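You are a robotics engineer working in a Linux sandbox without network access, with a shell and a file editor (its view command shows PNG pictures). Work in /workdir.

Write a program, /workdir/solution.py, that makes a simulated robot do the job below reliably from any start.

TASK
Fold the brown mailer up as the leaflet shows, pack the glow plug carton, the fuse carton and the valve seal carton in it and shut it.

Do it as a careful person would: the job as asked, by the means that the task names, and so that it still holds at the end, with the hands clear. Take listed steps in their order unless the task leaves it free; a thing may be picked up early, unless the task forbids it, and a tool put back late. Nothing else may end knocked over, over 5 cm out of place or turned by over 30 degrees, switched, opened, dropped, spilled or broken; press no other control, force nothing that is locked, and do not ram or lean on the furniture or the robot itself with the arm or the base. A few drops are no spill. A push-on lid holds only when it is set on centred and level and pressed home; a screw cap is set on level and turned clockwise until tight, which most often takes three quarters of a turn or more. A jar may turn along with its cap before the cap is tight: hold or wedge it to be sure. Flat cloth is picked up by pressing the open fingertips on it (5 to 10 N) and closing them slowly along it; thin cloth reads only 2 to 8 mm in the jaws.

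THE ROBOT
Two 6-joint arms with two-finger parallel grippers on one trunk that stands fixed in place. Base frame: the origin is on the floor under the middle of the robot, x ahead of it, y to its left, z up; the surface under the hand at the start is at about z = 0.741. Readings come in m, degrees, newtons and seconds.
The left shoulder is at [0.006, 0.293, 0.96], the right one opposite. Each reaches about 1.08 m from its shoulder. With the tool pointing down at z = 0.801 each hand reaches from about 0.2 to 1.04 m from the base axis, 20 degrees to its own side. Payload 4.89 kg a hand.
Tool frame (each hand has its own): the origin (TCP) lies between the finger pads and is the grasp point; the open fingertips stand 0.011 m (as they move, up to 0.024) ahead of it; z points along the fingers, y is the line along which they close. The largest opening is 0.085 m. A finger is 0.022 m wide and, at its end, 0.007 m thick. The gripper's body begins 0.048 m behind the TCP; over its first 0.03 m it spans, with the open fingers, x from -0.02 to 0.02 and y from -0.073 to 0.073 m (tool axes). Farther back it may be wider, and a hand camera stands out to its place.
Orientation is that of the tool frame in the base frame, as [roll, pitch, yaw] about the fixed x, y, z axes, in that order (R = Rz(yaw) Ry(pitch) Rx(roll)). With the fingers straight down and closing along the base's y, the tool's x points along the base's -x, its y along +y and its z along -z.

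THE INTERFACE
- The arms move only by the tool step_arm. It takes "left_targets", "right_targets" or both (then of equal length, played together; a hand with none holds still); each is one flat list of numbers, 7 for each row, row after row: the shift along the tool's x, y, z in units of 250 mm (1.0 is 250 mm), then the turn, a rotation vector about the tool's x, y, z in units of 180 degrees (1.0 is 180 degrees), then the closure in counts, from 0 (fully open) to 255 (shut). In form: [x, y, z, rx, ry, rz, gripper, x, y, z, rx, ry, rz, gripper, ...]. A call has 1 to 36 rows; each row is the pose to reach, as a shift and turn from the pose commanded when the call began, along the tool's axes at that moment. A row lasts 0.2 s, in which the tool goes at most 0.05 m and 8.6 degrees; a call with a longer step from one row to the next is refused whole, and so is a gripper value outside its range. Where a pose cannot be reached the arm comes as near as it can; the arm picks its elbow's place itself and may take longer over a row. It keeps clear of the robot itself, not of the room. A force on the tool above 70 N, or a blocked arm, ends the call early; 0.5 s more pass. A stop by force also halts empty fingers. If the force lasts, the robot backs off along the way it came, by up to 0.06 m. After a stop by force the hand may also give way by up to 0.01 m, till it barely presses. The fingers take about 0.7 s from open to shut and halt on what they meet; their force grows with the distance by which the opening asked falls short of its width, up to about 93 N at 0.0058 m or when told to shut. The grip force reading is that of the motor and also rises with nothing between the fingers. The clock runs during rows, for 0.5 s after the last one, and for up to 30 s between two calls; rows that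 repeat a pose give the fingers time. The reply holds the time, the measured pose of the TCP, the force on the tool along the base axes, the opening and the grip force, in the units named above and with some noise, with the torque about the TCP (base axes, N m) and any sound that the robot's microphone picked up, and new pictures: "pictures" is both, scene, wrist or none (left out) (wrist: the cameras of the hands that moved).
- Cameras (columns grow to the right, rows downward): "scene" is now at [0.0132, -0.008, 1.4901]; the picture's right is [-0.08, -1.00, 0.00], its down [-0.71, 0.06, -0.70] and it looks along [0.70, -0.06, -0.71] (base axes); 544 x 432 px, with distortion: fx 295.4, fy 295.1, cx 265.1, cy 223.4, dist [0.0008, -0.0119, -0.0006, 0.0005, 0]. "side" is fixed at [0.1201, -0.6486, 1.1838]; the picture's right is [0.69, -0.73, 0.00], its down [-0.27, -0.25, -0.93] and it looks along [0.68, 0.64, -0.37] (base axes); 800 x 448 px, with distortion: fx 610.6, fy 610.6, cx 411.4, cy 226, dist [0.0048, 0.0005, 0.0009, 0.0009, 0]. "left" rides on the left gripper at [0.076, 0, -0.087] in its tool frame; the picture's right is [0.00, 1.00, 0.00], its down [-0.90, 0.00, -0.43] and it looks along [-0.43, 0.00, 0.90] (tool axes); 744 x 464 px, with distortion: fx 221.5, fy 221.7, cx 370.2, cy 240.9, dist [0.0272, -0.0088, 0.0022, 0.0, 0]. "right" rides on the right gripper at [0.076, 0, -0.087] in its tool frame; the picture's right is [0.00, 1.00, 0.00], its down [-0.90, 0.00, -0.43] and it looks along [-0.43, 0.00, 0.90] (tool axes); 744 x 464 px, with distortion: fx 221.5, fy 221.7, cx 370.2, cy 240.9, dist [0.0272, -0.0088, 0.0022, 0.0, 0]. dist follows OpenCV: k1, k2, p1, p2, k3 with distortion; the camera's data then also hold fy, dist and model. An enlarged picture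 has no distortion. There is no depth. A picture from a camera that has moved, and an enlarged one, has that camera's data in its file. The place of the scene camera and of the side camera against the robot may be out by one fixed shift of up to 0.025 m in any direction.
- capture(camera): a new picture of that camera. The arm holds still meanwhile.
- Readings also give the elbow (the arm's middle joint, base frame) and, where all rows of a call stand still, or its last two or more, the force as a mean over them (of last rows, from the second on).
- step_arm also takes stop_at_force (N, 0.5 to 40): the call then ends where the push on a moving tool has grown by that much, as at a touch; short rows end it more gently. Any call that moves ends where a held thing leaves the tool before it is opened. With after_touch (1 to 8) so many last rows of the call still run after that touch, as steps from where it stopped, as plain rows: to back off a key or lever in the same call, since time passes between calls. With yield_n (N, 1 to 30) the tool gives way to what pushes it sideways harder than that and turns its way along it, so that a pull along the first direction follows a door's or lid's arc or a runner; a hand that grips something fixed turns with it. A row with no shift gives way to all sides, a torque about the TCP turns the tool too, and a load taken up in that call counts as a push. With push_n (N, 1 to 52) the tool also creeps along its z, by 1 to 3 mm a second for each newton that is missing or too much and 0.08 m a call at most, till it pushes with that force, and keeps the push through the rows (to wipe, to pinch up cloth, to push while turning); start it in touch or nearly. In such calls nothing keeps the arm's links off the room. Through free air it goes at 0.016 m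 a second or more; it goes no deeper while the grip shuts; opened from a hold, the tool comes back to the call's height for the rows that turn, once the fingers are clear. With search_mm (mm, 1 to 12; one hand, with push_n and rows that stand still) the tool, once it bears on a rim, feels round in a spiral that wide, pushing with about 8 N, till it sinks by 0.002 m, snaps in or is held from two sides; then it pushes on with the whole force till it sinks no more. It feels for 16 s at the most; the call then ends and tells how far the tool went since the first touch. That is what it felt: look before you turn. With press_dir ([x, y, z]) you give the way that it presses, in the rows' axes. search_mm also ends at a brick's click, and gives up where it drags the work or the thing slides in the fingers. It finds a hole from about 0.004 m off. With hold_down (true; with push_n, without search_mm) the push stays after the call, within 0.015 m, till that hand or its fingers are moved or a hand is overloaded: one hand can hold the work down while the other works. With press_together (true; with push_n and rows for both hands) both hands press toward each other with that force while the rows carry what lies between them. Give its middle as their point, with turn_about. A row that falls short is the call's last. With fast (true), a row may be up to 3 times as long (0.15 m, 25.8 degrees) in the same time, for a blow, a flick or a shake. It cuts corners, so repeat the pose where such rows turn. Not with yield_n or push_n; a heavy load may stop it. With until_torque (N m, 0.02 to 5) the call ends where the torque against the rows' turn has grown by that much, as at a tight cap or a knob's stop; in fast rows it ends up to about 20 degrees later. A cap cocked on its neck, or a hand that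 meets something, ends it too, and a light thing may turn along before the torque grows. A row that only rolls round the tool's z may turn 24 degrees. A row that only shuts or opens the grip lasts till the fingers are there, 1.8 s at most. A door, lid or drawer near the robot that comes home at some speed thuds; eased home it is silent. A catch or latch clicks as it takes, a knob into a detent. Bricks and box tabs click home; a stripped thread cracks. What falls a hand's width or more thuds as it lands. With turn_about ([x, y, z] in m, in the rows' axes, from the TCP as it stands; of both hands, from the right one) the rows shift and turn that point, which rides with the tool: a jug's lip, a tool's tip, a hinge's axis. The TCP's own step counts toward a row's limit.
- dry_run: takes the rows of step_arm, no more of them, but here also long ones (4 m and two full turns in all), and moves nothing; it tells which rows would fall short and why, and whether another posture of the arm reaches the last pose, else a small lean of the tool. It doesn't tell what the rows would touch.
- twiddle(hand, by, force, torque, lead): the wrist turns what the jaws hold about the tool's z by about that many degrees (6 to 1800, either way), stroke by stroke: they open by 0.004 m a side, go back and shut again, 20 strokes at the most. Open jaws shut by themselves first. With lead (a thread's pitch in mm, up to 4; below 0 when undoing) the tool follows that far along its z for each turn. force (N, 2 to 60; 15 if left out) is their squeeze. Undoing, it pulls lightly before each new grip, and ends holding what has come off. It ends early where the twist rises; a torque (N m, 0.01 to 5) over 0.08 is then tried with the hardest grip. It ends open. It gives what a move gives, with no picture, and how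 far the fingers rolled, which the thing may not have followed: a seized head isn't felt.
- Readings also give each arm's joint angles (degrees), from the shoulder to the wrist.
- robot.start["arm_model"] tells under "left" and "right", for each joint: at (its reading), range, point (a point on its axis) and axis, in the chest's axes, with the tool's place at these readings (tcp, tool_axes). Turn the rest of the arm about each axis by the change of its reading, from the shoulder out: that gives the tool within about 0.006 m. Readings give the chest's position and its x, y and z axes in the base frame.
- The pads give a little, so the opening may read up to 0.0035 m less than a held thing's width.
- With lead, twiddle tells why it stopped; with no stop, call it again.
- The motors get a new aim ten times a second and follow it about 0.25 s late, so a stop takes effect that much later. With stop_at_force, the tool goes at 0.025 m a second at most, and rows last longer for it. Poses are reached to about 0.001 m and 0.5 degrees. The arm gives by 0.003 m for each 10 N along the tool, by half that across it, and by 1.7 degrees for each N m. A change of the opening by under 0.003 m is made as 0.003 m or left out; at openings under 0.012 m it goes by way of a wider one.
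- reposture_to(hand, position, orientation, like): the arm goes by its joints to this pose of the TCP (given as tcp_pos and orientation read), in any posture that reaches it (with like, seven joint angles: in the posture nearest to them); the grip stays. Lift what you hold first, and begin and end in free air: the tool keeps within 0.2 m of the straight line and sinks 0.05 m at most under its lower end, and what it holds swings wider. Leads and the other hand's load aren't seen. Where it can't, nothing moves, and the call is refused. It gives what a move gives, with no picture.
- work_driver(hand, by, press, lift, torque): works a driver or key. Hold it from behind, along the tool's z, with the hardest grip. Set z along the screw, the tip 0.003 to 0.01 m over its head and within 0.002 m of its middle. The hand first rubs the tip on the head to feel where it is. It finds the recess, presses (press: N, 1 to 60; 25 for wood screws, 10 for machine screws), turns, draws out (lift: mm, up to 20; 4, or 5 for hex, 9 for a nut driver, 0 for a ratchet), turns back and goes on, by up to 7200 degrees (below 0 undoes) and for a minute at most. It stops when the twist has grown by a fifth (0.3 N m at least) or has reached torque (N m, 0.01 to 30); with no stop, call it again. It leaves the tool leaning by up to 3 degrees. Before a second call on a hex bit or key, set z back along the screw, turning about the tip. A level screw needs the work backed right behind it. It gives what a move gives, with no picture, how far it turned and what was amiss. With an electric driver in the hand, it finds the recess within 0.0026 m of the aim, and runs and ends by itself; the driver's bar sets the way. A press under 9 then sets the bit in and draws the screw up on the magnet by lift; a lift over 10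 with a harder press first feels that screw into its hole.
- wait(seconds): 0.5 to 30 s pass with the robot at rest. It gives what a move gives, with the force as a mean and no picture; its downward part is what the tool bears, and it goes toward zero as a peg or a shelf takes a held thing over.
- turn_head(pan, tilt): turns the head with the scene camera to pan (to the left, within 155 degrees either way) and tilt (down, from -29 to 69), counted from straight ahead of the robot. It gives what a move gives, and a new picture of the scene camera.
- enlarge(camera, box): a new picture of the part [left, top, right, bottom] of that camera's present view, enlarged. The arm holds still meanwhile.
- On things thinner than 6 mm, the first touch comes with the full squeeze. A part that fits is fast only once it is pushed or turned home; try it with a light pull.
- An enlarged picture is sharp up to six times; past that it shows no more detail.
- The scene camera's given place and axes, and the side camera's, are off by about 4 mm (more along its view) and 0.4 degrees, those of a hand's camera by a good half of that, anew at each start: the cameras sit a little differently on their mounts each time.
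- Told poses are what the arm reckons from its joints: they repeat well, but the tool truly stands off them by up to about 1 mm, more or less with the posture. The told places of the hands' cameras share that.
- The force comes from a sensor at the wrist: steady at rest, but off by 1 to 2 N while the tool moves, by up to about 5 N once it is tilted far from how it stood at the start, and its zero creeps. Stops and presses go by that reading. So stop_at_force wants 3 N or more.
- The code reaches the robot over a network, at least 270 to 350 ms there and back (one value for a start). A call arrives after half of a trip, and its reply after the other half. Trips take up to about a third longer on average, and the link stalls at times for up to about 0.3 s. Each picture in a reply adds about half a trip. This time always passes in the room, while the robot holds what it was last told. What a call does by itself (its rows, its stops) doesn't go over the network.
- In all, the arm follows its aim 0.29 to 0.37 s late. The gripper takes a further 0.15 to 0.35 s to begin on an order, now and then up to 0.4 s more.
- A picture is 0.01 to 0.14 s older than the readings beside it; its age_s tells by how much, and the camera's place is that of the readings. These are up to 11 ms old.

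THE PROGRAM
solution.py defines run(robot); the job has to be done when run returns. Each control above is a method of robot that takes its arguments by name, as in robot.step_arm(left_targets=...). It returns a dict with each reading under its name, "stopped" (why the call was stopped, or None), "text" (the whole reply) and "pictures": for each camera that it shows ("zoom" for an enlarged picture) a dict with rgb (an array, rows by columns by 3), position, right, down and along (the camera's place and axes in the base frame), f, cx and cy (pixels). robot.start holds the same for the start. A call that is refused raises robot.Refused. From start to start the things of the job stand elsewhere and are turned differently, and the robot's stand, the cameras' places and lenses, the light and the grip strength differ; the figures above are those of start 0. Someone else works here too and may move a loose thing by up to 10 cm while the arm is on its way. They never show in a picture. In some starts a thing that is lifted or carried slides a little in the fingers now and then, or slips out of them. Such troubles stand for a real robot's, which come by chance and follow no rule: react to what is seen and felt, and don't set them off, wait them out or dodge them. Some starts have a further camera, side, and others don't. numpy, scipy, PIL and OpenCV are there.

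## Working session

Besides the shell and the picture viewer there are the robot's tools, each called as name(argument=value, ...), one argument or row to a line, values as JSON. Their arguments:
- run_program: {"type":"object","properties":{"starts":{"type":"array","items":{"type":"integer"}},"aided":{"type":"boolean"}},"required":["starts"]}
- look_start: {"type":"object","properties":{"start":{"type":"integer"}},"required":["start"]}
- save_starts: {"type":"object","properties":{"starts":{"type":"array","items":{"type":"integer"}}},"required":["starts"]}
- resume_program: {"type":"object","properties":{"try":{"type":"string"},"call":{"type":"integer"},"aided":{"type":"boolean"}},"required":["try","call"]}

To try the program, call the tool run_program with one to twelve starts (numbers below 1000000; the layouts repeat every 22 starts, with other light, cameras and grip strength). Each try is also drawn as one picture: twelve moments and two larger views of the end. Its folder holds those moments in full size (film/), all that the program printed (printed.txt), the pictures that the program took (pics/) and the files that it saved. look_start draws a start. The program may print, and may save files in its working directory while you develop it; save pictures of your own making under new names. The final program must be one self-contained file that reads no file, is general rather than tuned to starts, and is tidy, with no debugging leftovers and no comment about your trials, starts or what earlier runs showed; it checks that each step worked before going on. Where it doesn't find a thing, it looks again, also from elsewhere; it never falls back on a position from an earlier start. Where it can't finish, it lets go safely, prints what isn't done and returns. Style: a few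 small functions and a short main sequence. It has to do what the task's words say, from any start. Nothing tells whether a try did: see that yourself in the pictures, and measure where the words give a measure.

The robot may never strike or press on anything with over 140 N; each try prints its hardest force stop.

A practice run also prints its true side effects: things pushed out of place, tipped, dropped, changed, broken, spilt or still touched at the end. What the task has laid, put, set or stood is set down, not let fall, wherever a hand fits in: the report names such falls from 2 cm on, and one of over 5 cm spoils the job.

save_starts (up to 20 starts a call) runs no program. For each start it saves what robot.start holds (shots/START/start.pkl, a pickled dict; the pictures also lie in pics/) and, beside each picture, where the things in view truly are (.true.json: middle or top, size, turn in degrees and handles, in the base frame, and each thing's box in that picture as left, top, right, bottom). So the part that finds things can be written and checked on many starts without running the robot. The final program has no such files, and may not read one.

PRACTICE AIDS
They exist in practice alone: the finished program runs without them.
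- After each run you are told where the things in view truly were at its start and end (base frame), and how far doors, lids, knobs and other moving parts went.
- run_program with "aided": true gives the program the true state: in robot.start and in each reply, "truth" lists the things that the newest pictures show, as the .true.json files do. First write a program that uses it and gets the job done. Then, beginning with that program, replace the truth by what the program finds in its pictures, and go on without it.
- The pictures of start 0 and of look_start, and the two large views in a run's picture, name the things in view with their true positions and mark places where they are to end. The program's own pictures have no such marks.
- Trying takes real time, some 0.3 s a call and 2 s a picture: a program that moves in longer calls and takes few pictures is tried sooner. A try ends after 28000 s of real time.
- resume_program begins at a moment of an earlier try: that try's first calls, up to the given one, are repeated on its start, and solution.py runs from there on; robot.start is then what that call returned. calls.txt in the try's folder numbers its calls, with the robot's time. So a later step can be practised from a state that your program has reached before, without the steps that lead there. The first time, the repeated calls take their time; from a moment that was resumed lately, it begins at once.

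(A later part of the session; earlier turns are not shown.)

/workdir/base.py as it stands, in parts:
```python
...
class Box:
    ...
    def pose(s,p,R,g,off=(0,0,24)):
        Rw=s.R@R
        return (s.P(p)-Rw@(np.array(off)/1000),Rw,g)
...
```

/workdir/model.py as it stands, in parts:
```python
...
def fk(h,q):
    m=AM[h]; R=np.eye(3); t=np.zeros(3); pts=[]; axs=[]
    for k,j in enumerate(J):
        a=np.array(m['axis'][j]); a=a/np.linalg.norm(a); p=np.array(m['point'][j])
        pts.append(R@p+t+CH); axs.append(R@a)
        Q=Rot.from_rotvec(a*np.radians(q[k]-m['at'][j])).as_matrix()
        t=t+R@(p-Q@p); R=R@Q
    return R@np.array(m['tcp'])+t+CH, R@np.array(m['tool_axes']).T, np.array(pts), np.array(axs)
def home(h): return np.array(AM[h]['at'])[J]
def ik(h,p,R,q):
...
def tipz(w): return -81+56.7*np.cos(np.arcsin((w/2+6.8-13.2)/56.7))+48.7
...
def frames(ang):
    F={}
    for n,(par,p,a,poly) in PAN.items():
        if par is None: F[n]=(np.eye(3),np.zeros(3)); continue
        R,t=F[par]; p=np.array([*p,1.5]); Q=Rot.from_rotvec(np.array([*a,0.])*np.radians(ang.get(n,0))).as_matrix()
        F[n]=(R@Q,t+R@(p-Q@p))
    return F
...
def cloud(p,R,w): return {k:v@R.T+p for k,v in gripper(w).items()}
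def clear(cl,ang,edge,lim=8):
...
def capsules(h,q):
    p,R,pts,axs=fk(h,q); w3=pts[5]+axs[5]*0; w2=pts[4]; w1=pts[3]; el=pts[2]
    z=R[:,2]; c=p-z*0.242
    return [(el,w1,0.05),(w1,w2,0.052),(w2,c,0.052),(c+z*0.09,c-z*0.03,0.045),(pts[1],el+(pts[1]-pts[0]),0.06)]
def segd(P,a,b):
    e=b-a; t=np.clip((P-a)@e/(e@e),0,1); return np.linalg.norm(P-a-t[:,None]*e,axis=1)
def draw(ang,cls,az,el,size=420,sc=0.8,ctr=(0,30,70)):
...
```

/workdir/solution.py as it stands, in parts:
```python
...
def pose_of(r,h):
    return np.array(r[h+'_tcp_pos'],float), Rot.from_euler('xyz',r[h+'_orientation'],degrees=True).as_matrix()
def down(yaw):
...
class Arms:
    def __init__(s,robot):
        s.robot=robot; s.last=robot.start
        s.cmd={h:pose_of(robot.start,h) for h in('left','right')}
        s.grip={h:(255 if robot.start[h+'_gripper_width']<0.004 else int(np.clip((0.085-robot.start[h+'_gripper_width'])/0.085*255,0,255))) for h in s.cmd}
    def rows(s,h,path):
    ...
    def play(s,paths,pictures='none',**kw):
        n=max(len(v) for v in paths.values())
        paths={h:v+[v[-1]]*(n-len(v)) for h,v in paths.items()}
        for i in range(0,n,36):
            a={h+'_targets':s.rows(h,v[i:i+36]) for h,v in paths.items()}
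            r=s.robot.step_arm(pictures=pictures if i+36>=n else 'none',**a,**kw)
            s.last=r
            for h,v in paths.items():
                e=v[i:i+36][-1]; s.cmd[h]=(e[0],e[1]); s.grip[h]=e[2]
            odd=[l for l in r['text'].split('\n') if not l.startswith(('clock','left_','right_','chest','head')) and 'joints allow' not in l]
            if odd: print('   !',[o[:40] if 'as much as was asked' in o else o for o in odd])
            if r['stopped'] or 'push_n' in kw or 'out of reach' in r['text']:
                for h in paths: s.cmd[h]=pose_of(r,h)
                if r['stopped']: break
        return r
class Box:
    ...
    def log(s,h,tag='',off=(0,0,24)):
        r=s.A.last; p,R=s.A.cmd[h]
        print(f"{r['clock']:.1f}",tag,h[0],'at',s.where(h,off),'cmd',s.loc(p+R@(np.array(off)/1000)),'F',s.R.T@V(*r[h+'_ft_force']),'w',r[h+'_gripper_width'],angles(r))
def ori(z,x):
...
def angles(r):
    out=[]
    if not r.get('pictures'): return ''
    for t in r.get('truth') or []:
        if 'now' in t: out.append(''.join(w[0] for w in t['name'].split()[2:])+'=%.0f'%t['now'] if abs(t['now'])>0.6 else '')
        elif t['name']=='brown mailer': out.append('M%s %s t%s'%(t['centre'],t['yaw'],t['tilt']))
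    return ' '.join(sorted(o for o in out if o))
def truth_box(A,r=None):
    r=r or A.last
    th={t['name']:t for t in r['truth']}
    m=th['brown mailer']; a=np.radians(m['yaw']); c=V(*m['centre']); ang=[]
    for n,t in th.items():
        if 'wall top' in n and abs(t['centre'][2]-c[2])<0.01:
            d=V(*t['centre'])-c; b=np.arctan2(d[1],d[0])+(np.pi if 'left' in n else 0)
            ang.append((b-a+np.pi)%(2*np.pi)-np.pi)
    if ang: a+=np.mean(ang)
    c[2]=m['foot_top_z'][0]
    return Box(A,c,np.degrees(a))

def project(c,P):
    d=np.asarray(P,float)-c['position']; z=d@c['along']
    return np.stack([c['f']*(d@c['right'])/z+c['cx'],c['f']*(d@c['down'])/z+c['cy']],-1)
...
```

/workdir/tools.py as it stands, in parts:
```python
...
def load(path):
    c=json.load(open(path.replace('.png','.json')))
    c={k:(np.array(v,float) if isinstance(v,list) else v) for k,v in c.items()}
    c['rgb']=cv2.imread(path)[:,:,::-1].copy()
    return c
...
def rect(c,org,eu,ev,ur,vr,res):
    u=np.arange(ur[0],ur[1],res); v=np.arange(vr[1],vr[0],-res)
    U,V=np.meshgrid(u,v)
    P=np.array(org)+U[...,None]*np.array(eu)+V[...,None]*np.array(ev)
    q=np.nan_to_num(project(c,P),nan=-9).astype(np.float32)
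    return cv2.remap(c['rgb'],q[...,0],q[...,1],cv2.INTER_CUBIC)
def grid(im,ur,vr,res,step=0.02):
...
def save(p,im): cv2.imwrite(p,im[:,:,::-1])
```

View /workdir/tmp/m.png

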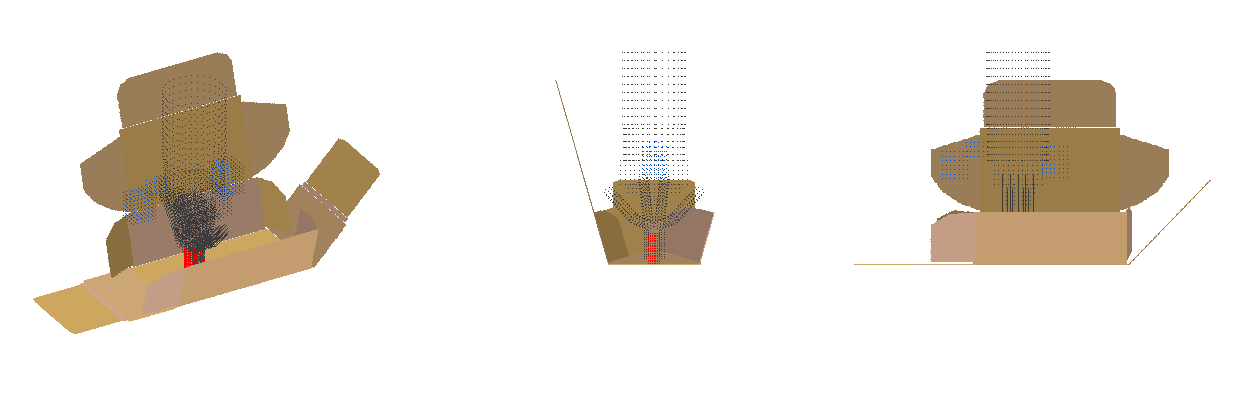

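```bash
cd /workdir; cat > tmp/e.py <<'E'
import sys; sys.path.insert(0,'/workdir')
from tools import *
s=6; out=[]
for cam in('left','right'):
    c=load(f'shots/{s}/pics/000_{cam}.png'); ur=(-0.6,0.7); vr=(0.5,0.8); res=0.001
    im=rect(c,[0,0,0.732],[0,-1,0],[1,0,0],ur,vr,res); out.append(grid(im,ur,vr,res,0.05))
save('tmp/a.png',np.vstack(out))
E
python tmp/e.py
```

```text
(no output)
```

View /workdir/tmp/a.png

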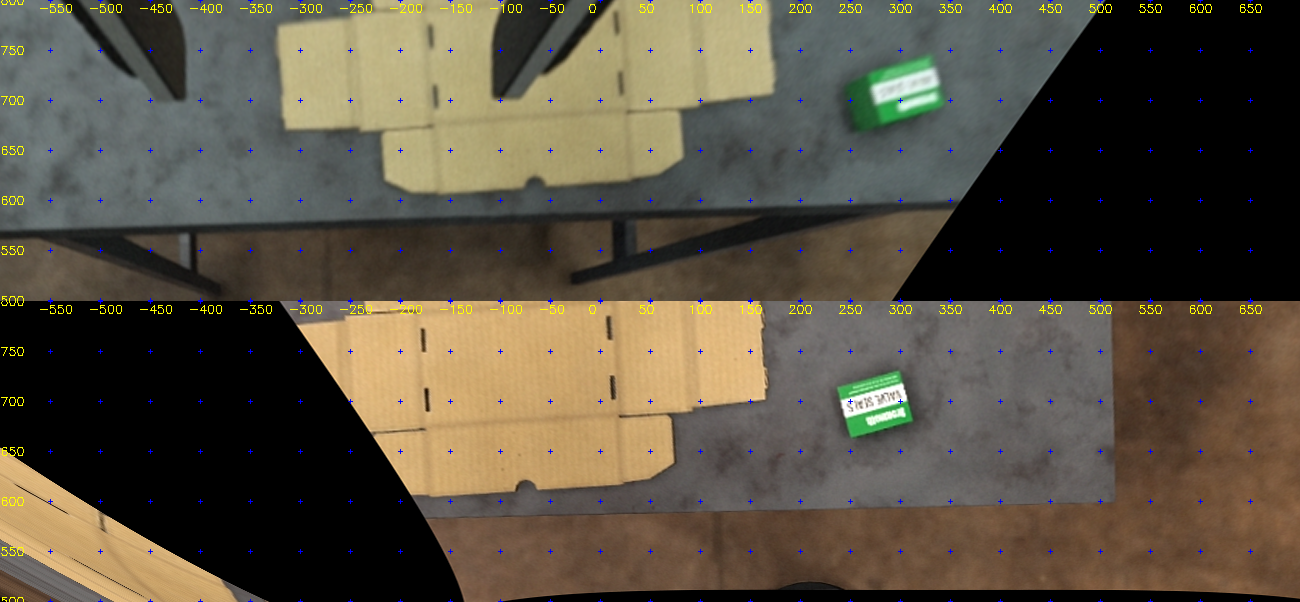

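```bash
cd /workdir; cat > chk.py <<'E'
from model import *
import model
np.set_printoptions(precision=1, suppress=True, linewidth=170)
def V(*a): return np.array(a,float)
def sd(a): return np.sin(np.radians(a))
def cd(a): return np.cos(np.radians(a))
def ori(z,x):
    z=V(*z); z/=np.linalg.norm(z); x=V(*x); x=x-z*(x@z); x/=np.linalg.norm(x)
    return np.column_stack([x,np.cross(z,x),z])
def aim(lean,toward,cam):
    """tool leaning by lean from vertical, its wrist towards azimuth toward (0=+u, 90=+v); camera at azimuth cam before leaning"""
    return Rot.from_rotvec(np.radians(lean)*V(-sd(toward),cd(toward),0)).as_matrix()@ori((0,0,-1),(cd(cam),sd(cam),0))
def touch(panel,spot,ang,R,gap=0):
    Q,t=frames(ang)[panel]; n=-Q[:,2]
    return Q@V(*spot,0)+t+n*(11*abs(R[:,0]@n)+6.5*abs(R[:,1]@n)+gap)
RB=Rot.from_euler('z',-90,degrees=True).as_matrix()
class Chk:
    def __init__(s,edge,xs=(0.56,0.68),y=0.0):
        s.edge=edge; s.xs=xs; s.y=y; s.q={(h,x):home(h) for h in AM for x in xs}; s.cl={}; s.ims=[]; s.pose={}
        for k in s.q: s.q[k]=ik(k[0],V(0.55,0.2 if k[0]=='left' else -0.2,1.0),np.diag([-1,1,-1.]),s.q[k])[0]; s.pose[k]=fk(k[0],s.q[k])[:2]
    def at(s,h,tip,R,w,ang,tag='',show=None,lim=8):
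        p=V(*tip)-R[:,2]*tipz(w); s.cl[h]=cloud(p,R,w); msg=''
        for x in s.xs:
            P=V(x-s.edge/1000,s.y,0.74)+RB@p/1000; p0,R0=s.pose[h,x]; rv=Rot.from_matrix(R0.T@RB@R).as_rotvec(); n=int(np.linalg.norm(rv)/0.3+np.linalg.norm(P-p0)/0.1)+1
            for k in range(1,n+1): s.q[h,x],e=ik(h,p0+(P-p0)*k/n,R0@Rot.from_rotvec(rv*k/n).as_matrix(),s.q[h,x])
            s.pose[h,x]=(P,RB@R); q=s.q[h,x]
            msg+=' q%s'%q.round().astype(int)+(' MISS%.0f'%e if e>1 else '')
        c=clear(s.cl[h],ang,s.edge,lim)
        if len(s.cl)==2:
            from scipy.spatial import cKDTree
            a,b=[np.vstack(list(v.values())) for v in s.cl.values()]; d=cKDTree(a).query(b)[0].min()
            A,B=[capsules(k,s.q[k,s.xs[0]]) for k in AM]
            d2=min(segd(np.linspace(a[0],a[1],12),b[0],b[1]).min()-a[2]-b[2] for a in A for b in B)*1000
            if min(d,d2)<60: c['hands']=(round(d),round(d2))
        print(tag,h[0],V(*tip).round(),msg,' '.join(f'{k}:{v[0]},{v[1]}' for k,v in c.items()))
        if show: s.ims.append(np.hstack([draw(ang,list(s.cl.values()),a,e,size=400) for a,e in show]))
    def save(s): cv2.imwrite('/workdir/tmp/m.png',np.vstack(s.ims))
VW=((30,30),(-90,0),(0,0),(0,90))
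E
cat > tmp/c1.py <<'E'
import sys; sys.path.insert(0,'/workdir')
from chk import *
C=Chk(-62)
R=aim(50,-90,-90); C.at('left',(-35,-35,3+11*sd(50)),R,0,{},'hold')
R=aim(58,-22,-90)
for th in (12,30,60,90,120,136):
    ang=dict(bw=th); C.at('right',touch('tf',(62,262),ang,R),R,0,dict(bw=th+(4 if th<70 else 0)),th,VW if th in(12,136) else None)
R=aim(50,-90,-90); C.at('left',(-35,-35,3+11*sd(50)),R,0,dict(bw=134),'hold',lim=30)
print('front')
R=aim(18,-30,-30); C.at('right',(55,28,3+11*sd(18)),R,0,dict(bw=78,fw=134),'hold',lim=30)
R=aim(50,-100,-100)
for th in (0,30,60,90,120,133):
    ang=dict(bw=74,fw=th); C.at('left',touch('fw',(-50,-111),ang,R),R,0,ang,th,VW if th in(0,133) else None)
C.save()
E
python tmp/c1.py
```

```text
hold l [-35. -35.  11.]  q[ 35  50 117 211 116  24] q[ 28  54 102 203 111  19] base:-0.0,pad+ table:3.0,pad+
12 r [ 62. 259.  36.]  q[  1  64  72 168  39  17] q[  1  80  35 147  39  17] l:5.1,link+ tf:-1.5,sup+
30 r [ 62. 239.  97.]  q[  1  56  78 166  39  17] q[  1  71  45 148  39  17] tf:-1.5,pad+
60 r [ 62. 170. 173.]  q[  1  42  92 167  39  17] q[  1  55  66 153  39  17] tf:-1.5,sup+
90 r [ 62.  69. 207.]  q[  2  29 110 172  39  17] q[  1  41  88 161  39  17] tf:-1.5,sup+
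120 r [ 62. -34. 186.]  q[  2  23 127 183  39  18] q[  1  33 107 173  39  17] tf:-0.2,pad-
136 r [ 62. -82. 154.]  q[  2  25 134 192  39  18] q[  2  33 116 181  39  18] tf:-0.0,pad-
hold l [-35. -35.  11.]  q[ 35  50 117 211 116  24] q[ 28  54 102 203 111  19] base:-0.0,pad+ fw:9.3,pad+ l:9.2,block tf:7.1,block table:3.0,pad+
front
hold r [55. 28.  6.]  q[ 16  40 103 155  78 -43] q[ 13  50  81 143  77 -45] base:0.0,pad+ fw:-0.2,link+ bw:9.3,link- l:5.1,link- rfe:17.3,link+ rbe:11.5,link- row:29.8,pad- rlw:0.8,link- table:3.0,pad+ hands:58,129
0 l [ -50. -111.   -8.]  q[ 34  52 129 228 109  16] q[ 27  54 116 218 103  11] fw:-1.5,pad+
30 l [ -50. -110.   18.]  q[ 34  48 130 225 108  16] q[ 26  50 117 215 103  11] fw:-1.5,pad+
60 l [-50. -95.  42.]  q[ 33  43 130 221 108  15] q[ 26  47 116 211 102  10] fw:-0.0,pad+
90 l [-50. -66.  56.]  q[ 31  42 127 217 106  14] q[ 24  46 112 207 101   9] fw:0.0,pad+
120 l [-50. -33.  51.]  q[ 29  43 123 215 104  12] q[ 23  48 108 205 100   8] fw:-0.0,pad+
133 l [-50. -22.  43.]  q[ 28  45 122 215 104  12] q[ 22  50 106 205  99   8] fw:0.0,pad+
```

```bash
cd /workdir; cat > tmp/c1.py <<'E'
import sys; sys.path.insert(0,'/workdir')
from chk import *
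C=Chk(-62,xs=(0.62,))
R=aim(10,-60,-90); C.at('right',(50,22,3+11*sd(10)),R,0,dict(bw=78,fw=134),'hold',lim=20)
R=aim(50,-100,-100); ang=dict(bw=74,fw=133); C.at('left',touch('fw',(-50,-111),ang,R),R,0,ang,133)
C=Chk(-25,xs=(0.62,))
S0=dict(bw=74,fw=74)
print('ears')
R=aim(15,190,-90); C.at('left',(-35,8,5),R,0,S0,'hold',lim=20)
for ph in (-8,0,30,60,90,120,150):
    R=aim(np.interp(ph,[0,90,150],[58,50,42]),np.interp(ph,[0,60,150],[8,-10,-28]),-90)
    ang=dict(S0,rbe=ph); C.at('right',touch('rbe',(133,102),ang,R),R,0,dict(ang,rbe=max(ph,0)),ph,VW if ph in(0,150) else None,lim=12)
S0['rbe']=84
for ph in (-8,0,30,60,90,120,150):
    R=aim(np.interp(ph,[0,90,150],[30,30,30]),np.interp(ph,[0,90,150],[-60,0,30]),-90)
    ang=dict(S0,rfe=ph); C.at('right',touch('rfe',(133,-105),ang,R),R,0,dict(ang,rfe=max(ph,0)),ph,VW if ph in(150,) else None,lim=12)
C.save()
E
python tmp/c1.py
```

```text
hold r [50. 22.  5.]  q[ 19  45  88 143  88  19] base:-0.3,pad- fw:3.0,link- l:12.6,block rfe:12.3,link- rlw:17.7,block table:2.7,pad-
133 l [-50. -22.  43.]  q[ 25  47 114 210 101  10] fw:0.0,pad+ hands:47,109
ears
hold l [-35.   8.   5.]  q[ 17  42  96 144  77  18] base:-0.2,pad+ l:19.6,block table:2.8,pad+
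-8 r [131.  86.  40.]  q[ -6  50  86 115  34 -17] rbe:4.2,pad+
0 r [133.  82.  42.]  q[ -6  49  87 115  35 -17] rbe:-0.4,pad+
30 r [135.  62.  47.]  q[ -6  44  99 136  35 -10] rbe:0.0,pad+
60 r [124.  43.  53.]  q[ -5  42 108 156  38  -1] rbe:0.0,pad+
90 r [102.  32.  56.]  q[ -1  41 111 169  42   6] rbe:-0.0,pad+
120 r [83. 33. 55.]  q[  3  40 111 175  49  11] rbe:-0.0,pad+
150 r [67. 43. 53.]  q[  6  40 109 177  56  15] rbe:-0.0,pad+
-8 r [131. -87.  43.]  q[ 13  28 132 189  81  15] rfe:5.9,pad+
0 r [133. -82.  45.]  q[ 12  28 131 188  81  14] rfe:-0.0,pad+
30 r [135. -63.  50.]  q[  6  27 128 178  70  10] rfe:0.0,pad+
60 r [124. -44.  56.]  q[  4  28 120 161  63   7] rfe:-0.2,sup+
90 r [102. -33.  59.]  q[  5  31 110 143  60   6] rfe:-0.8,sup+
120 r [ 85. -33.  59.]  q[  7  33 102 131  60   6] rfe:-0.0,pad+
150 r [ 68. -42.  56.]  q[  9  36  96 120  62   7] rfe:-0.0,pad+ hands:59,136
```

View /workdir/tmp/m.png

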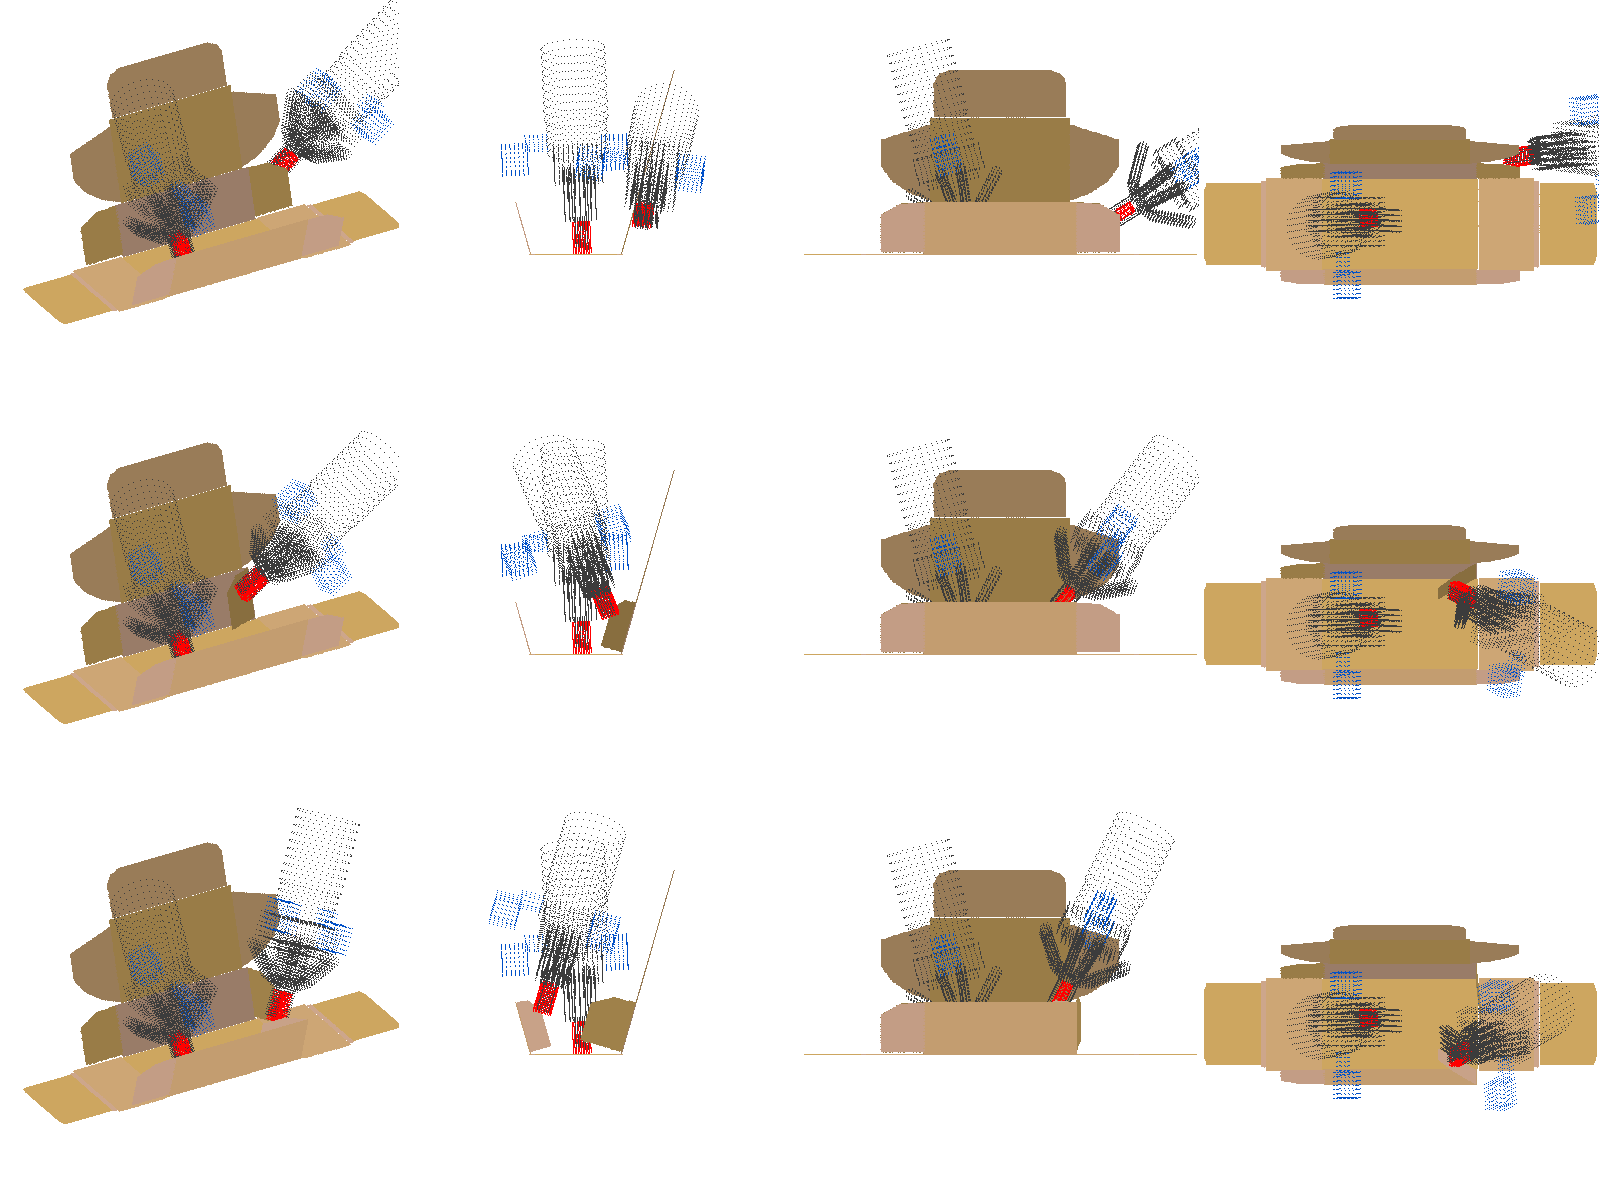

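```bash
cd /workdir; cp base.py old_base.py; cat > base.py <<'E'
import numpy as np, cv2
from scipy.spatial.transform import Rotation as Rot
np.set_printoptions(precision=1, suppress=True, linewidth=200)
HANDS=('left','right')
def V(*a): return np.array(a,float)
def sd(a): return np.sin(np.radians(a))
def cd(a): return np.cos(np.radians(a))
def turn(axis,deg): return Rot.from_rotvec(np.radians(deg)*V(*axis)).as_matrix()
UP=V(0,0,1)
def aim(lean=0,toward=0,cam=-90):
    return turn((-sd(toward),cd(toward),0),lean)@turn(UP,cam)@np.diag([1.,-1,-1])
def tip_reach(w): return np.sqrt(56.7**2-(w/2-6.4)**2)-32.3
def pose_of(r,h): return V(*r[h+'_tcp_pos'])*1000, Rot.from_euler('xyz',r[h+'_orientation'],degrees=True).as_matrix()
class Arms:
    def __init__(s,robot):
        s.robot=robot; s.last=robot.start
        s.cmd={h:pose_of(s.last,h)+(float(np.clip(s.last[h+'_gripper_width']*1000,0,85)),) for h in HANDS}
    def rows(s,h,path):
        p0,R0,_=s.cmd[h]
        return [float(x) for p,R,w in path for x in (*(R0.T@(p-p0)/250),*(Rot.from_matrix(R0.T@R).as_rotvec()/np.pi),round(255-3*w))]
    def dense(s,h,way,step):
        p0,R0,w0=s.cmd[h]; out=[]
        for p,R,w in way:
            rv=Rot.from_matrix(R0.T@R).as_rotvec()
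            n=int(max(1,np.ceil(np.linalg.norm(p-p0)/step),np.ceil(np.degrees(np.linalg.norm(rv))/8)))
            out+=[(p0+(p-p0)*k/n,R0@Rot.from_rotvec(rv*k/n).as_matrix(),w0+(w-w0)*k/n) for k in range(1,n+1)]
            p0,R0,w0=p,R,w
        return out
    def play(s,ways,step=45,pictures='none',**kw):
        paths={h:s.dense(h,w,step) for h,w in ways.items()}
        n=max(len(v) for v in paths.values())
        paths={h:v+[v[-1]]*(n-len(v)) for h,v in paths.items()}
        for i in range(0,n,36):
            r=s.last=s.robot.step_arm(pictures=pictures if i+36>=n else 'none',**{h+'_targets':s.rows(h,v[i:i+36]) for h,v in paths.items()},**kw)
            for h,v in paths.items(): s.cmd[h]=v[i:i+36][-1]
            odd=[l for l in r['text'].split('\n') if not l.startswith(('clock','left_','right_','chest','head')) and 'joints allow' not in l and 'as much as was asked' not in l and 'picture' not in l]
            if odd: print('   !',odd)
            if r['stopped'] or 'push_n' in kw or 'out of reach' in r['text']:
                for h in paths: s.cmd[h]=pose_of(r,h)+(s.cmd[h][2],)
                if r['stopped']: break
        return r
    def force(s,h): return V(*s.last[h+'_ft_force'])
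HINGES={'fw':(None,(0,-56.5),(-1,0)),'bw':(None,(0,56.5),(1,0)),'l':('bw',(0,125.2),(1,0)),'tf':('l',(0,235.2),(1,0))}
for _s,_n in((1,'r'),(-1,'l')):
    for _k,_p,_u in(('fe','fw',94.9),('be','bw',94.9),('ow',None,98.3),('wt',_n+'ow',167.3),('iw',_n+'wt',174),('lw','l',87.2)):
        HINGES[_n+_k]=(_p,(_s*_u,0),(0,-_s))
def panel(name,ang):
    if name is None: return np.eye(3),np.zeros(3)
    par,p,a=HINGES[name]; R,t=panel(par,ang); p=V(*p,1.5); Q=turn((*a,0),ang.get(name,0))
    return R@Q,t+R@(p-Q@p)
def behind(name,spot,ang,R,gap=0):
    Q,t=panel(name,ang); n=-Q[:,2]
    return Q@V(*spot,0)+t+n*(11*abs(R[:,0]@n)+6.5*abs(R[:,1]@n)+gap)
class Box:
    def __init__(s,A,o,yaw): s.A=A; s.put(o,yaw); s.ang={}
    def put(s,o,yaw): s.o=V(*o); s.yaw=yaw; s.R=turn(UP,yaw)
    def P(s,p): return s.o+s.R@V(*p)
    def loc(s,p): return s.R.T@(p-s.o)
    def pose(s,tip,R,w=0): return (s.P(V(*tip)-R[:,2]*tip_reach(w)),s.R@R,w)
    def go(s,h,*way,**kw): return s.A.play({h:[s.pose(*x) for x in way]},**kw)
    def tip(s,h):
        p,R,w=s.A.cmd[h]; return s.loc(p+R[:,2]*tip_reach(w)),s.R.T@R,w
    def shift(s,h,d,**kw):
        p,R,w=s.A.cmd[h]; return s.A.play({h:[(p+s.R@V(*d),R,w)]},**kw)
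    def log(s,tag='',hs=HANDS):
        r=s.A.last; o=f"{r['clock']:.0f} {tag}"
        for h in hs:
            p,R=pose_of(r,h); w=r[h+'_gripper_width']*1000
            o+=f" | {h[0]} {s.loc(p+R[:,2]*tip_reach(w))} F{s.R.T@s.A.force(h)}"+(f' w{w:.1f}' if w>0.5 else '')
        print(o,angles(s,r))
    def peek(s,tag='',cam='side',hs=HANDS):
        s.A.last=s.A.robot.capture(camera=cam); s.log(tag,hs)
def angles(B,r):
    out=[]
    if not r.get('pictures'): return ''
    for t in r.get('truth') or []:
        if 'now' in t: out.append(''.join(w[0] for w in t['name'].split()[2:])+'=%.0f'%t['now'] if abs(t['now'])>0.6 else '')
        elif t['name']=='brown mailer': out.append('M%s %.0f t%s'%(B.loc(V(*t['centre'])*1000).round(),t['yaw']-B.yaw,t['tilt']))
    return ' '.join(sorted(o for o in out if o))
def truth_pose(r):
    th={t['name']:t for t in r['truth']}
    m=th['brown mailer']; a=np.radians(m['yaw']); c=V(*m['centre']); ang=[]
    for n,t in th.items():
        if 'outer wall' in n or ('wall top' in n and abs(t['centre'][2]-c[2])<0.01):
            d=V(*t['pivot'])-c; b=np.arctan2(d[1],d[0])+(np.pi if 'left' in n else 0)
            ang.append((b-a+np.pi)%(2*np.pi)-np.pi)
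    if ang: a+=np.mean(ang)
    c[2]=m['foot_top_z'][0]
    return c*1000,np.degrees(a)
def truth_angles(r): return {''.join(w[0] for w in t['name'].split()[2:]):t['now'] for t in r['truth'] if 'now' in t}
def zoom(B,cam,P,half):
    c=B.A.robot.start['pictures'].get(cam) if B.A.robot.start.get('pictures') else None
    if c is None or cam in HANDS: c=B.A.robot.capture(camera=cam)['pictures'][cam]; B.A.robot.start.setdefault('pictures',{})[cam]=c
    d=B.P(P)/1000-c['position']; z=d@c['along']; q=V(c['f']*(d@c['right'])/z+c['cx'],c['f']*(d@c['down'])/z+c['cy'])
    h=half/1000*c['f']/z; H,W=c['rgb'].shape[:2]; hx=h*W/H
    B.A.last=B.A.robot.enlarge(camera=cam,box=[int(x) for x in (max(0,q[0]-hx),max(0,q[1]-h),min(W,q[0]+hx),min(H,q[1]+h))])
E
cat > steps.py <<'E'
SIDE={'left':-1,'right':1}
def other(h): return HANDS[h=='left']
def mirror(s,lean,toward,cam=-90): return aim(lean,toward,cam) if s>0 else aim(lean,180-toward,180-cam)
def park(B,*hs):
    B.A.play({h:[B.pose((*B.tip(h)[0][:2],max(B.tip(h)[0][2],170)),*B.tip(h)[1:]),B.pose((SIDE[h]*280,-60,230),aim(),B.tip(h)[2])] for h in hs})
def bear(B,h,n):
    for _ in range(3):
        miss=n-B.A.force(h)[2]
        if abs(miss)<0.2*n: break
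        B.shift(h,(0,0,-np.clip(miss*0.3,-4,4)),step=2)
def hold(B,h,uv,R,n=25,w=0,top=150):
    z=3+11*abs(R[2,0])+6.5*abs(R[2,1])
    B.go(h,((*uv,top),R,w),((*uv,z+12),R,w))
    B.go(h,((*uv,z-0.25*n),R,w),step=5); bear(B,h,n)
def drag(B,h,o,yaw,n=9):
    R=aim(); hold(B,h,(0,5),R,n,85); B.log('drag',[h])
    tip=B.tip(h); o0,y0=B.o,B.yaw; way=[]
    for k in np.linspace(0,1,int(max(np.linalg.norm(o-o0)/10,abs(yaw-y0)/3))+2)[1:]:
        B.put(o0+(o-o0)*k,y0+(yaw-y0)*k); way.append(B.pose(*tip))
    B.A.play({h:way}); B.log('dragged',[h]); B.shift(h,(0,0,40))
def back_wall(B):
    Rh=aim(50,-90); Rp=aim(58,-22); z=3+11*sd(50)
    B.A.play({'left':[B.pose((-35,-105,120),Rh),B.pose((-35,-105,z+10),Rh)],'right':[B.pose((190,250,150),Rp),B.pose((185,255,40),Rp)]})
    B.go('left',((-35,-105,z-14),Rh),step=4); B.peek('seesaw')
    B.go('right',((62,259,32),Rp),step=20); B.peek('under')
    B.go('left',((-35,-105,z+20),Rh),step=6); B.peek('released')
    hold(B,'left',(-35,-35),Rh,28,top=40); B.peek('held')
    for a in((15,60),(60,100),(100,136)):
        B.go('right',*[(behind('tf',(62,262),dict(bw=t),Rp),Rp) for t in np.linspace(*a,12)[1:]]); B.peek('bw%d'%a[1])
    B.go('right',*[(behind('tf',(62,262),dict(bw=t),Rp),Rp) for t in np.linspace(136,62,14)[1:]])
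    B.shift('right',(130,0,30)); B.peek('rest')
    B.shift('left',(0,-30,60)); B.ang['bw']=74
    park(B,'right')
def front_wall(B):
    Rp=aim(50,-100); B.go('left',((-50,-160,70),Rp),((-50,-160,-20),Rp))
    hold(B,'right',(50,26),aim(6,-60),25); B.go('left',((-50,-111,-18),Rp),step=15); B.peek('fw0')
    for a in((0,70),(70,133)):
        B.go('left',*[(behind('fw',(-50,-111),dict(fw=t),Rp),Rp) for t in np.linspace(*a,14)]); B.peek('fw%d'%a[1])
    B.go('left',*[(behind('fw',(-50,-111),dict(fw=t),Rp),Rp) for t in np.linspace(133,60,10)[1:]])
    B.shift('left',(0,-30,30)); B.peek('rest'); B.ang['fw']=74
    park(B,'left')
def ears(B,h):
    s=SIDE[h]; n=h[0]
    for ear,v,leans,tow in((n+'be',102,(58,50,42),(8,-18,-28)),(n+'fe',-105,(30,30,30),(-60,0,30))):
        def at(ph,gap=0):
            R=mirror(s,np.interp(ph,(0,90,150),leans),np.interp(ph,(0,90,150),tow))
            return behind(ear,(s*133,v),{**B.ang,ear:ph},R,gap),R
        p,R=at(0,12)
        B.go(h,(p+V(s*50,0,110),R),(p+V(s*50,0,10),R)); B.go(h,(p,R),step=20)
        B.go(h,*[at(ph) for ph in np.linspace(0,152,26)]); B.peek(ear)
        B.go(h,*[at(ph) for ph in np.linspace(152,65,9)]); B.shift(h,(s*40,0,70)); B.peek('rest')
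def side_flap(B,h):
    s=SIDE[h]; n=h[0]; R=mirror(s,62,-80)
    at=lambda t,v=-41:(behind(n+'iw',(s*205,v),{n+'ow':t},R),R)
    p=at(-7)[0]
    B.go(h,(p+V(0,-55,120),R),(p+V(0,-55,0),R)); B.go(h,(p,R),step=10); B.peek('under')
    B.go(h,*[at(t) for t in np.linspace(-5,88,22)]); B.peek(n+'ow')
    B.go(h,*[at(t) for t in np.linspace(88,35,9)]); B.shift(h,(s*10,-50,10)); B.peek('rest')
E
cat > main.py <<'E'
def run(robot):
    A=Arms(robot); B=Box(A,*truth_pose(robot.start))
    yaw=-88.5; y=75; ex=587-0.026*y
    park(B,'left','right')
    drag(B,'right',V(ex+62,y,B.o[2]),yaw); park(B,'right'); B.peek('placed'); B.put(*truth_pose(A.last))
    back_wall(B); B.peek('',hs=[]); B.put(*truth_pose(A.last))
    front_wall(B)
E
cat > mk.sh <<'E'
cat base.py steps.py main.py > solution.py; python -c "import solution"
E
sh mk.sh
```

```text
(no output)
```

run_program(
  starts=[6],
  aided=true,
)

```text
start 6: the program crashed; ended at 16 s after 9 calls; force stops 0; side effects: none; picture: runs/013_start6/film.png
truly, at the start (base frame, m): brown mailer middle [0.735, 0.075, 0.734], turned -86.0 degrees; glow plug carton middle [0.943, 0.32, 0.741], turned -5.0 degrees; brown mailer inside top [0.739, 0.076, 0.735], turned -86.0 degrees; fuse carton middle [0.864, -0.173, 0.741], turned 132.0 degrees; valve seal carton middle [0.694, -0.278, 0.741], turned 106.0 degrees; brown mailer left front ear middle [0.637, 0.189, 0.734], turned to -0.0 degrees (shut 90.0, open 0.0); brown mailer right inner wall middle [0.749, -0.132, 0.734], turned to 0.0 degrees (shut 90.0, open 0.0); brown mailer left inner wall middle [0.721, 0.283, 0.734], turned to 0.0 degrees (shut 90.0, open 0.0); brown mailer left wall top middle [0.723, 0.246, 0.734], turned to 0.0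 degrees (shut 90.0, open 0.0); brown mailer left outer wall middle [0.726, 0.208, 0.734], turned to -0.0 degrees (shut 90.0, open 0.0); brown mailer right wall top middle [0.746, -0.095, 0.734], turned to 0.0 degrees (shut 90.0, open 0.0); brown mailer front wall middle [0.644, 0.069, 0.734], turned to 0.0 degrees (shut 90.0, open 0.0); brown mailer right outer wall middle [0.744, -0.057, 0.734], turned to -0.0 degrees (shut 90.0, open 0.0); brown mailer right front ear middle [0.653, -0.05, 0.734], turned to -0.0 degrees (shut 90.0, open 0.0); brown mailer left back ear middle [0.816, 0.201, 0.734], turned to 0.0 degrees (shut 90.0, open 0.0); brown mailer right back ear middle [0.832, -0.038, 0.734], turned to 0.0 degrees (shut 90.0, open 0.0)
truly, at the end (base frame, m): brown mailer middle [0.648, 0.076, 0.734], turned -88.0 degrees; glow plug carton middle [0.943, 0.32, 0.741], turned -5.0 degrees; brown mailer inside top [0.652, 0.076, 0.735], turned -88.0 degrees; fuse carton middle [0.864, -0.173, 0.741], turned 132.0 degrees; valve seal carton middle [0.694, -0.278, 0.741], turned 106.0 degrees; brown mailer left inner wall middle [0.641, 0.284, 0.734], turned to -0.0 degrees (shut 90.0, open 0.0); brown mailer right inner wall middle [0.655, -0.132, 0.734], turned to -0.0 degrees (shut 90.0, open 0.0); brown mailer left wall top middle [0.642, 0.247, 0.734], turned to -0.0 degrees (shut 90.0, open 0.0); brown mailer right wall top middle [0.654, -0.094, 0.734], turned to -0.0 degrees (shut 90.0, open 0.0); brown mailer left outer wall middle [0.644, 0.209, 0.734], turned to 0.0 degrees (shut 90.0, open 0.0); brown mailer right outer wall middle [0.653, -0.057, 0.734], turned to 0.0 degrees (shut 90.0, open 0.0); brown mailer right front ear middle [0.563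, -0.047, 0.734], turned to 0.0 degrees (shut 90.0, open 0.0); brown mailer left back ear middle [0.734, 0.199, 0.734], turned to 0.0 degrees (shut 90.0, open 0.0); brown mailer left front ear middle [0.555, 0.193, 0.734], turned to 0.0 degrees (shut 90.0, open 0.0); brown mailer right back ear middle [0.742, -0.041, 0.734], turned to 0.0 degrees (shut 90.0, open 0.0); brown mailer left lid wing middle [0.825, 0.195, 0.734], turned to 0.0 degrees (shut 90.0, open 0.0)
truly, parts that move: brown mailer left front ear turns from 90 (shut) to 0 (open) degrees: -0 at the start, -0 to -0 on the way, 0 at the end; brown mailer right inner wall turns from 90 (shut) to 0 (open) degrees: 0 at the start, 0 to 0 on the way, -0 at the end; brown mailer left inner wall turns from 90 (shut) to 0 (open) degrees: 0 at the start, 0 to 0 on the way, -0 at the end; brown mailer left wall top turns from 90 (shut) to 0 (open) degrees: 0 at the start, 0 to 0 on the way, -0 at the end; brown mailer left outer wall turns from 90 (shut) to 0 (open) degrees: -0 at the start, -0 to -0 on the way, 0 at the end; brown mailer right wall top turns from 90 (shut) to 0 (open) degrees: 0 at the start, 0 to 0 on the way, -0 at the end; brown mailer front wall turns from 90 (shut) to 0 (open) degrees: 0 at the start, 0 to 0 on the way, 0 at the end; brown mailer right outer wall turns from 90 (shut) to 0 (open) degrees: -0 at the start, -0 to -0 on the way, 0 at the end
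9 drag | r [-0.4  5.7  2.3] F[ 0.3 -1.2  8.5] w85.8 
12 dragged | r [-0.3  6.6  2. ] F[-0.5  1.8  6.9] w85.8 
Traceback (most recent call last):
  File "solution.py", line 159, in run
    drag(B,'right',V(ex+62,y,B.o[2]),yaw); park(B,'right'); B.peek('placed'); B.put(*truth_pose(A.last))
                                                            ~~~~~~^^^^^^^^^^
  File "solution.py", line 72, in peek
    s.A.last=s.A.robot.capture(camera=cam); s.log(tag,hs)
                                            ~~~~~^^^^^^^^
  File "solution.py", line 66, in log
    r=s.A.last; o=f"{r['clock']:.0f} {tag}"
                     ~^^^^^^^^^
KeyError: 'clock'
```

```bash
cd /workdir; sed -i "s/s.A.last=s.A.robot.capture(camera=cam); s.log/s.A.last={**s.A.last,**s.A.robot.capture(camera=cam)}; s.log/; s/B.A.last=B.A.robot.enlarge(camera=cam,box=\(.*\))$/B.A.last={**B.A.last,**B.A.robot.enlarge(camera=cam,box=\1)}/" base.py; tail -2 base.py; sh mk.sh
```

```text
    h=half/1000*c['f']/z; H,W=c['rgb'].shape[:2]; hx=h*W/H
    B.A.last={**B.A.last,**B.A.robot.enlarge(camera=cam,box=[int(x) for x in (max(0,q[0]-hx),max(0,q[1]-h),min(W,q[0]+hx),min(H,q[1]+h))])}
```

run_program(
  starts=[6],
  aided=true,
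)

```text
start 6: the program ran to its end; ended at 86 s after 49 calls; force stops 0; side effects: post box is still touched; picture: runs/014_start6/film.png
truly, at the start (base frame, m): brown mailer middle [0.735, 0.075, 0.734], turned -86.0 degrees; glow plug carton middle [0.943, 0.32, 0.741], turned -5.0 degrees; brown mailer inside top [0.739, 0.076, 0.735], turned -86.0 degrees; fuse carton middle [0.864, -0.173, 0.741], turned 132.0 degrees; valve seal carton middle [0.694, -0.278, 0.741], turned 106.0 degrees; brown mailer left front ear middle [0.637, 0.189, 0.734], turned to -0.0 degrees (shut 90.0, open 0.0); brown mailer right inner wall middle [0.749, -0.132, 0.734], turned to 0.0 degrees (shut 90.0, open 0.0); brown mailer left inner wall middle [0.721, 0.283, 0.734], turned to 0.0 degrees (shut 90.0, open 0.0); brown mailer left wall top middle [0.723, 0.246, 0.734], turned to 0.0 degrees (shut 90.0, open 0.0); brown mailer left outer wall middle [0.726, 0.208, 0.734], turned to -0.0 degrees (shut 90.0, open 0.0); brown mailer right wall top middle [0.746, -0.095, 0.734], turned to 0.0 degrees (shut 90.0, open 0.0); brown mailer front wall middle [0.644, 0.069, 0.734], turned to 0.0 degrees (shut 90.0, open 0.0); brown mailer right outer wall middle [0.744, -0.057, 0.734], turned to -0.0 degrees (shut 90.0, open 0.0); brown mailer right front ear middle [0.653, -0.05, 0.734], turned to -0.0 degrees (shut 90.0, open 0.0); brown mailer left back ear middle [0.816, 0.201, 0.734], turned to 0.0 degrees (shut 90.0, open 0.0); brown mailer right back ear middle [0.832, -0.038, 0.734], turned to 0.0 degrees (shut 90.0, open 0.0)
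truly, at the end (base frame, m): brown mailer middle [0.646, 0.081, 0.734], turned -88.0 degrees; glow plug carton middle [0.943, 0.32, 0.741], turned -5.0 degrees; brown mailer inside top [0.65, 0.081, 0.735], turned -88.0 degrees; fuse carton middle [0.864, -0.173, 0.741], turned 132.0 degrees; valve seal carton middle [0.694, -0.278, 0.741], turned 106.0 degrees; brown mailer back wall middle [0.718, 0.083, 0.765], turned to 63.2 degrees (shut 90.0, open 0.0); brown mailer right back ear middle [0.721, -0.038, 0.763], turned to 0.0 degrees (shut 90.0, open 0.0); brown mailer right outer wall middle [0.65, -0.052, 0.734], turned to 0.0 degrees (shut 90.0, open 0.0); brown mailer front wall middle [0.575, 0.079, 0.765], turned to 64.4 degrees (shut 90.0, open 0.0); brown mailer right front ear middle [0.578, -0.041, 0.764], turned to 0.0 degrees (shut 90.0, open 0.0); brown mailer right wall top middle [0.651, -0.09, 0.734], turned to -0.0 degrees (shut 90.0, open 0.0); brown mailer lid middle [0.758, 0.084, 0.845], turned to 0.8 degrees (shut 90.0, open 0.0); brown mailer right lid wing middle [0.761, -0.029, 0.845], turned to 0.0 degrees (shut 90.0, open 0.0); brown mailer right inner wall middle [0.652, -0.127, 0.734], turned to -0.0 degrees (shut 90.0, open 0.0); brown mailer left back ear middle [0.714, 0.203, 0.763], turned to 0.0 degrees (shut 90.0, open 0.0); brown mailer left outer wall middle [0.642, 0.213, 0.734], turned to 0.0 degrees (shut 90.0, open 0.0)
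truly, parts that move: brown mailer left front ear turns from 90 (shut) to 0 (open) degrees: -0 at the start, -0 to 0.2 on the way, 0.2 at the end; brown mailer right inner wall turns from 90 (shut) to 0 (open) degrees: 0 at the start, 0 to 0 on the way, -0 at the end; brown mailer left inner wall turns from 90 (shut) to 0 (open) degrees: 0 at the start, 0 to 0 on the way, -0 at the end; brown mailer left wall top turns from 90 (shut) to 0 (open) degrees: 0 at the start, 0 to 0 on the way, -0 at the end; brown mailer left outer wall turns from 90 (shut) to 0 (open) degrees: -0 at the start, -0 to 0.2 on the way, 0 at the end; brown mailer right wall top turns from 90 (shut) to 0 (open) degrees: 0 at the start, 0 to 0 on the way, -0 at the end; brown mailer front wall turns from 90 (shut) to 0 (open) degrees: 0 at the start, -3.8 to 124.6 on the way, 64.4 at the end; brown mailer right outer wall turns from 90 (shut) to 0 (open) degrees: -0 at the start, -0 to 0.1 on the way, 0 at the end
10 drag | r [-0.9  6.   2.3] F[ 0.4 -1.3  8.3] w85.8 
13 dragged | r [-0.6  6.2  2. ] F[0.4 1.  7.4] w85.8 
17 placed | l [-275.2   16.9  230.1] F[ 0.2  0.1 -0.1] w85.1 | r [280.1 -60.  230.4] F[-0.6 -0.2 -0.1] w85.1 M[-1.  1.  2.] 0 t0
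23 seesaw | l [ -34.8 -104.4   -1.6] F[-1.8  2.7  2.1] | r [184.2 254.8  39.8] F[-0.7 -0.1 -2.3] M[-0. -3. 16.] 0 t12 bw=-1 fw=-4
25 under | l [ -34.8 -104.6   -1.7] F[-2.3  2.7  2.2] | r [ 61.5 259.1  32.6] F[-0.4 -0.1 -2.6] M[-0. -3. 16.] 0 t12 bw=-1 fw=-4
28 released | l [ -35.4 -104.9   32. ] F[-2.   2.3 -0.4] | r [ 61.8 259.1  32.5] F[-0.3 -0.2 -2.7] M[-1. -3. 14.] 0 t11 fw=-1
34 held | l [-34.8 -33.7  11.5] F[-4.9  2.5 27.1] | r [ 61.9 258.8  32.8] F[ 0.2  0.2 -3.5] M[-2. -3.  2.] 1 t0 bw=11 fw=1 l=8
38 bw60 | l [-35.  -33.3  11.6] F[-5.1  3.5 27.4] | r [ 62.2 169.4 174.5] F[ 0.9  1.7 -2.9] M[-3. -1.  2.] 2 t0 bw=57 fw=1 l=10 tf=1
42 bw100 | l [-34.9 -33.3  11.6] F[-5.2  3.2 27.5] | r [ 61.7  32.5 206.7] F[-0.4  0.8 -1.9] M[-3. -1.  2.] 2 t0 bw=95 fw=1 l=9 tf=2
46 bw136 | l [-34.9 -33.3  11.5] F[-5.1  3.5 27.1] | r [ 61.6 -81.2 154.3] F[-0.1  0.9 -1.8] M[-3. -1.  2.] 2 t0 bw=130 fw=1 l=8 tf=2
52 rest | l [-34.8 -33.4  11.5] F[-6.   3.6 27.3] | r [191.7 164.  207.6] F[-0.7 -0.3 -2.8] M[-3. -1.  2.] 2 t0 bw=65 fw=1 l=1
56  M[-3. -7.  2.] 2 t0 bw=64 fw=1 l=1
   ! ["left hand out of reach, approached as far as the arm can: row 5 (row 5: the arm would meet the robot's body; short by 0.018 m and 0.0 degrees)"]
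69 fw0 | l [ -50.6 -113.1  -18.3] F[-3.8 -2.4 -0.1] | r [50.  29.2  3.1] F[ 2.8  2.6 20.4] M[0. 4. 2.] -1 t0 bw=64 fw=1 l=1
73 fw70 | l [-50.3 -86.5  48. ] F[-2.1  0.4 -4.5] | r [49.3 28.8  3.2] F[ 1.1  1.3 20.7] M[-1.  4.  2.] -1 t0 bw=63 fw=64 l=1
77 fw133 | l [-50.4 -21.9  45.1] F[-3.1  0.5  3.5] | r [48.9 29.4  3.2] F[-0.5  3.5 19.8] M[-2.  5.  2.] -2 t0 bw=63 fw=125 l=1
82 rest | l [ -50.5 -124.7   72.5] F[-2.   2.1 -0.1] | r [48.9 29.1  3.2] F[-0.2  2.  20.3] M[-2.  5.  2.] -2 t0 bw=63 fw=64 l=1
```

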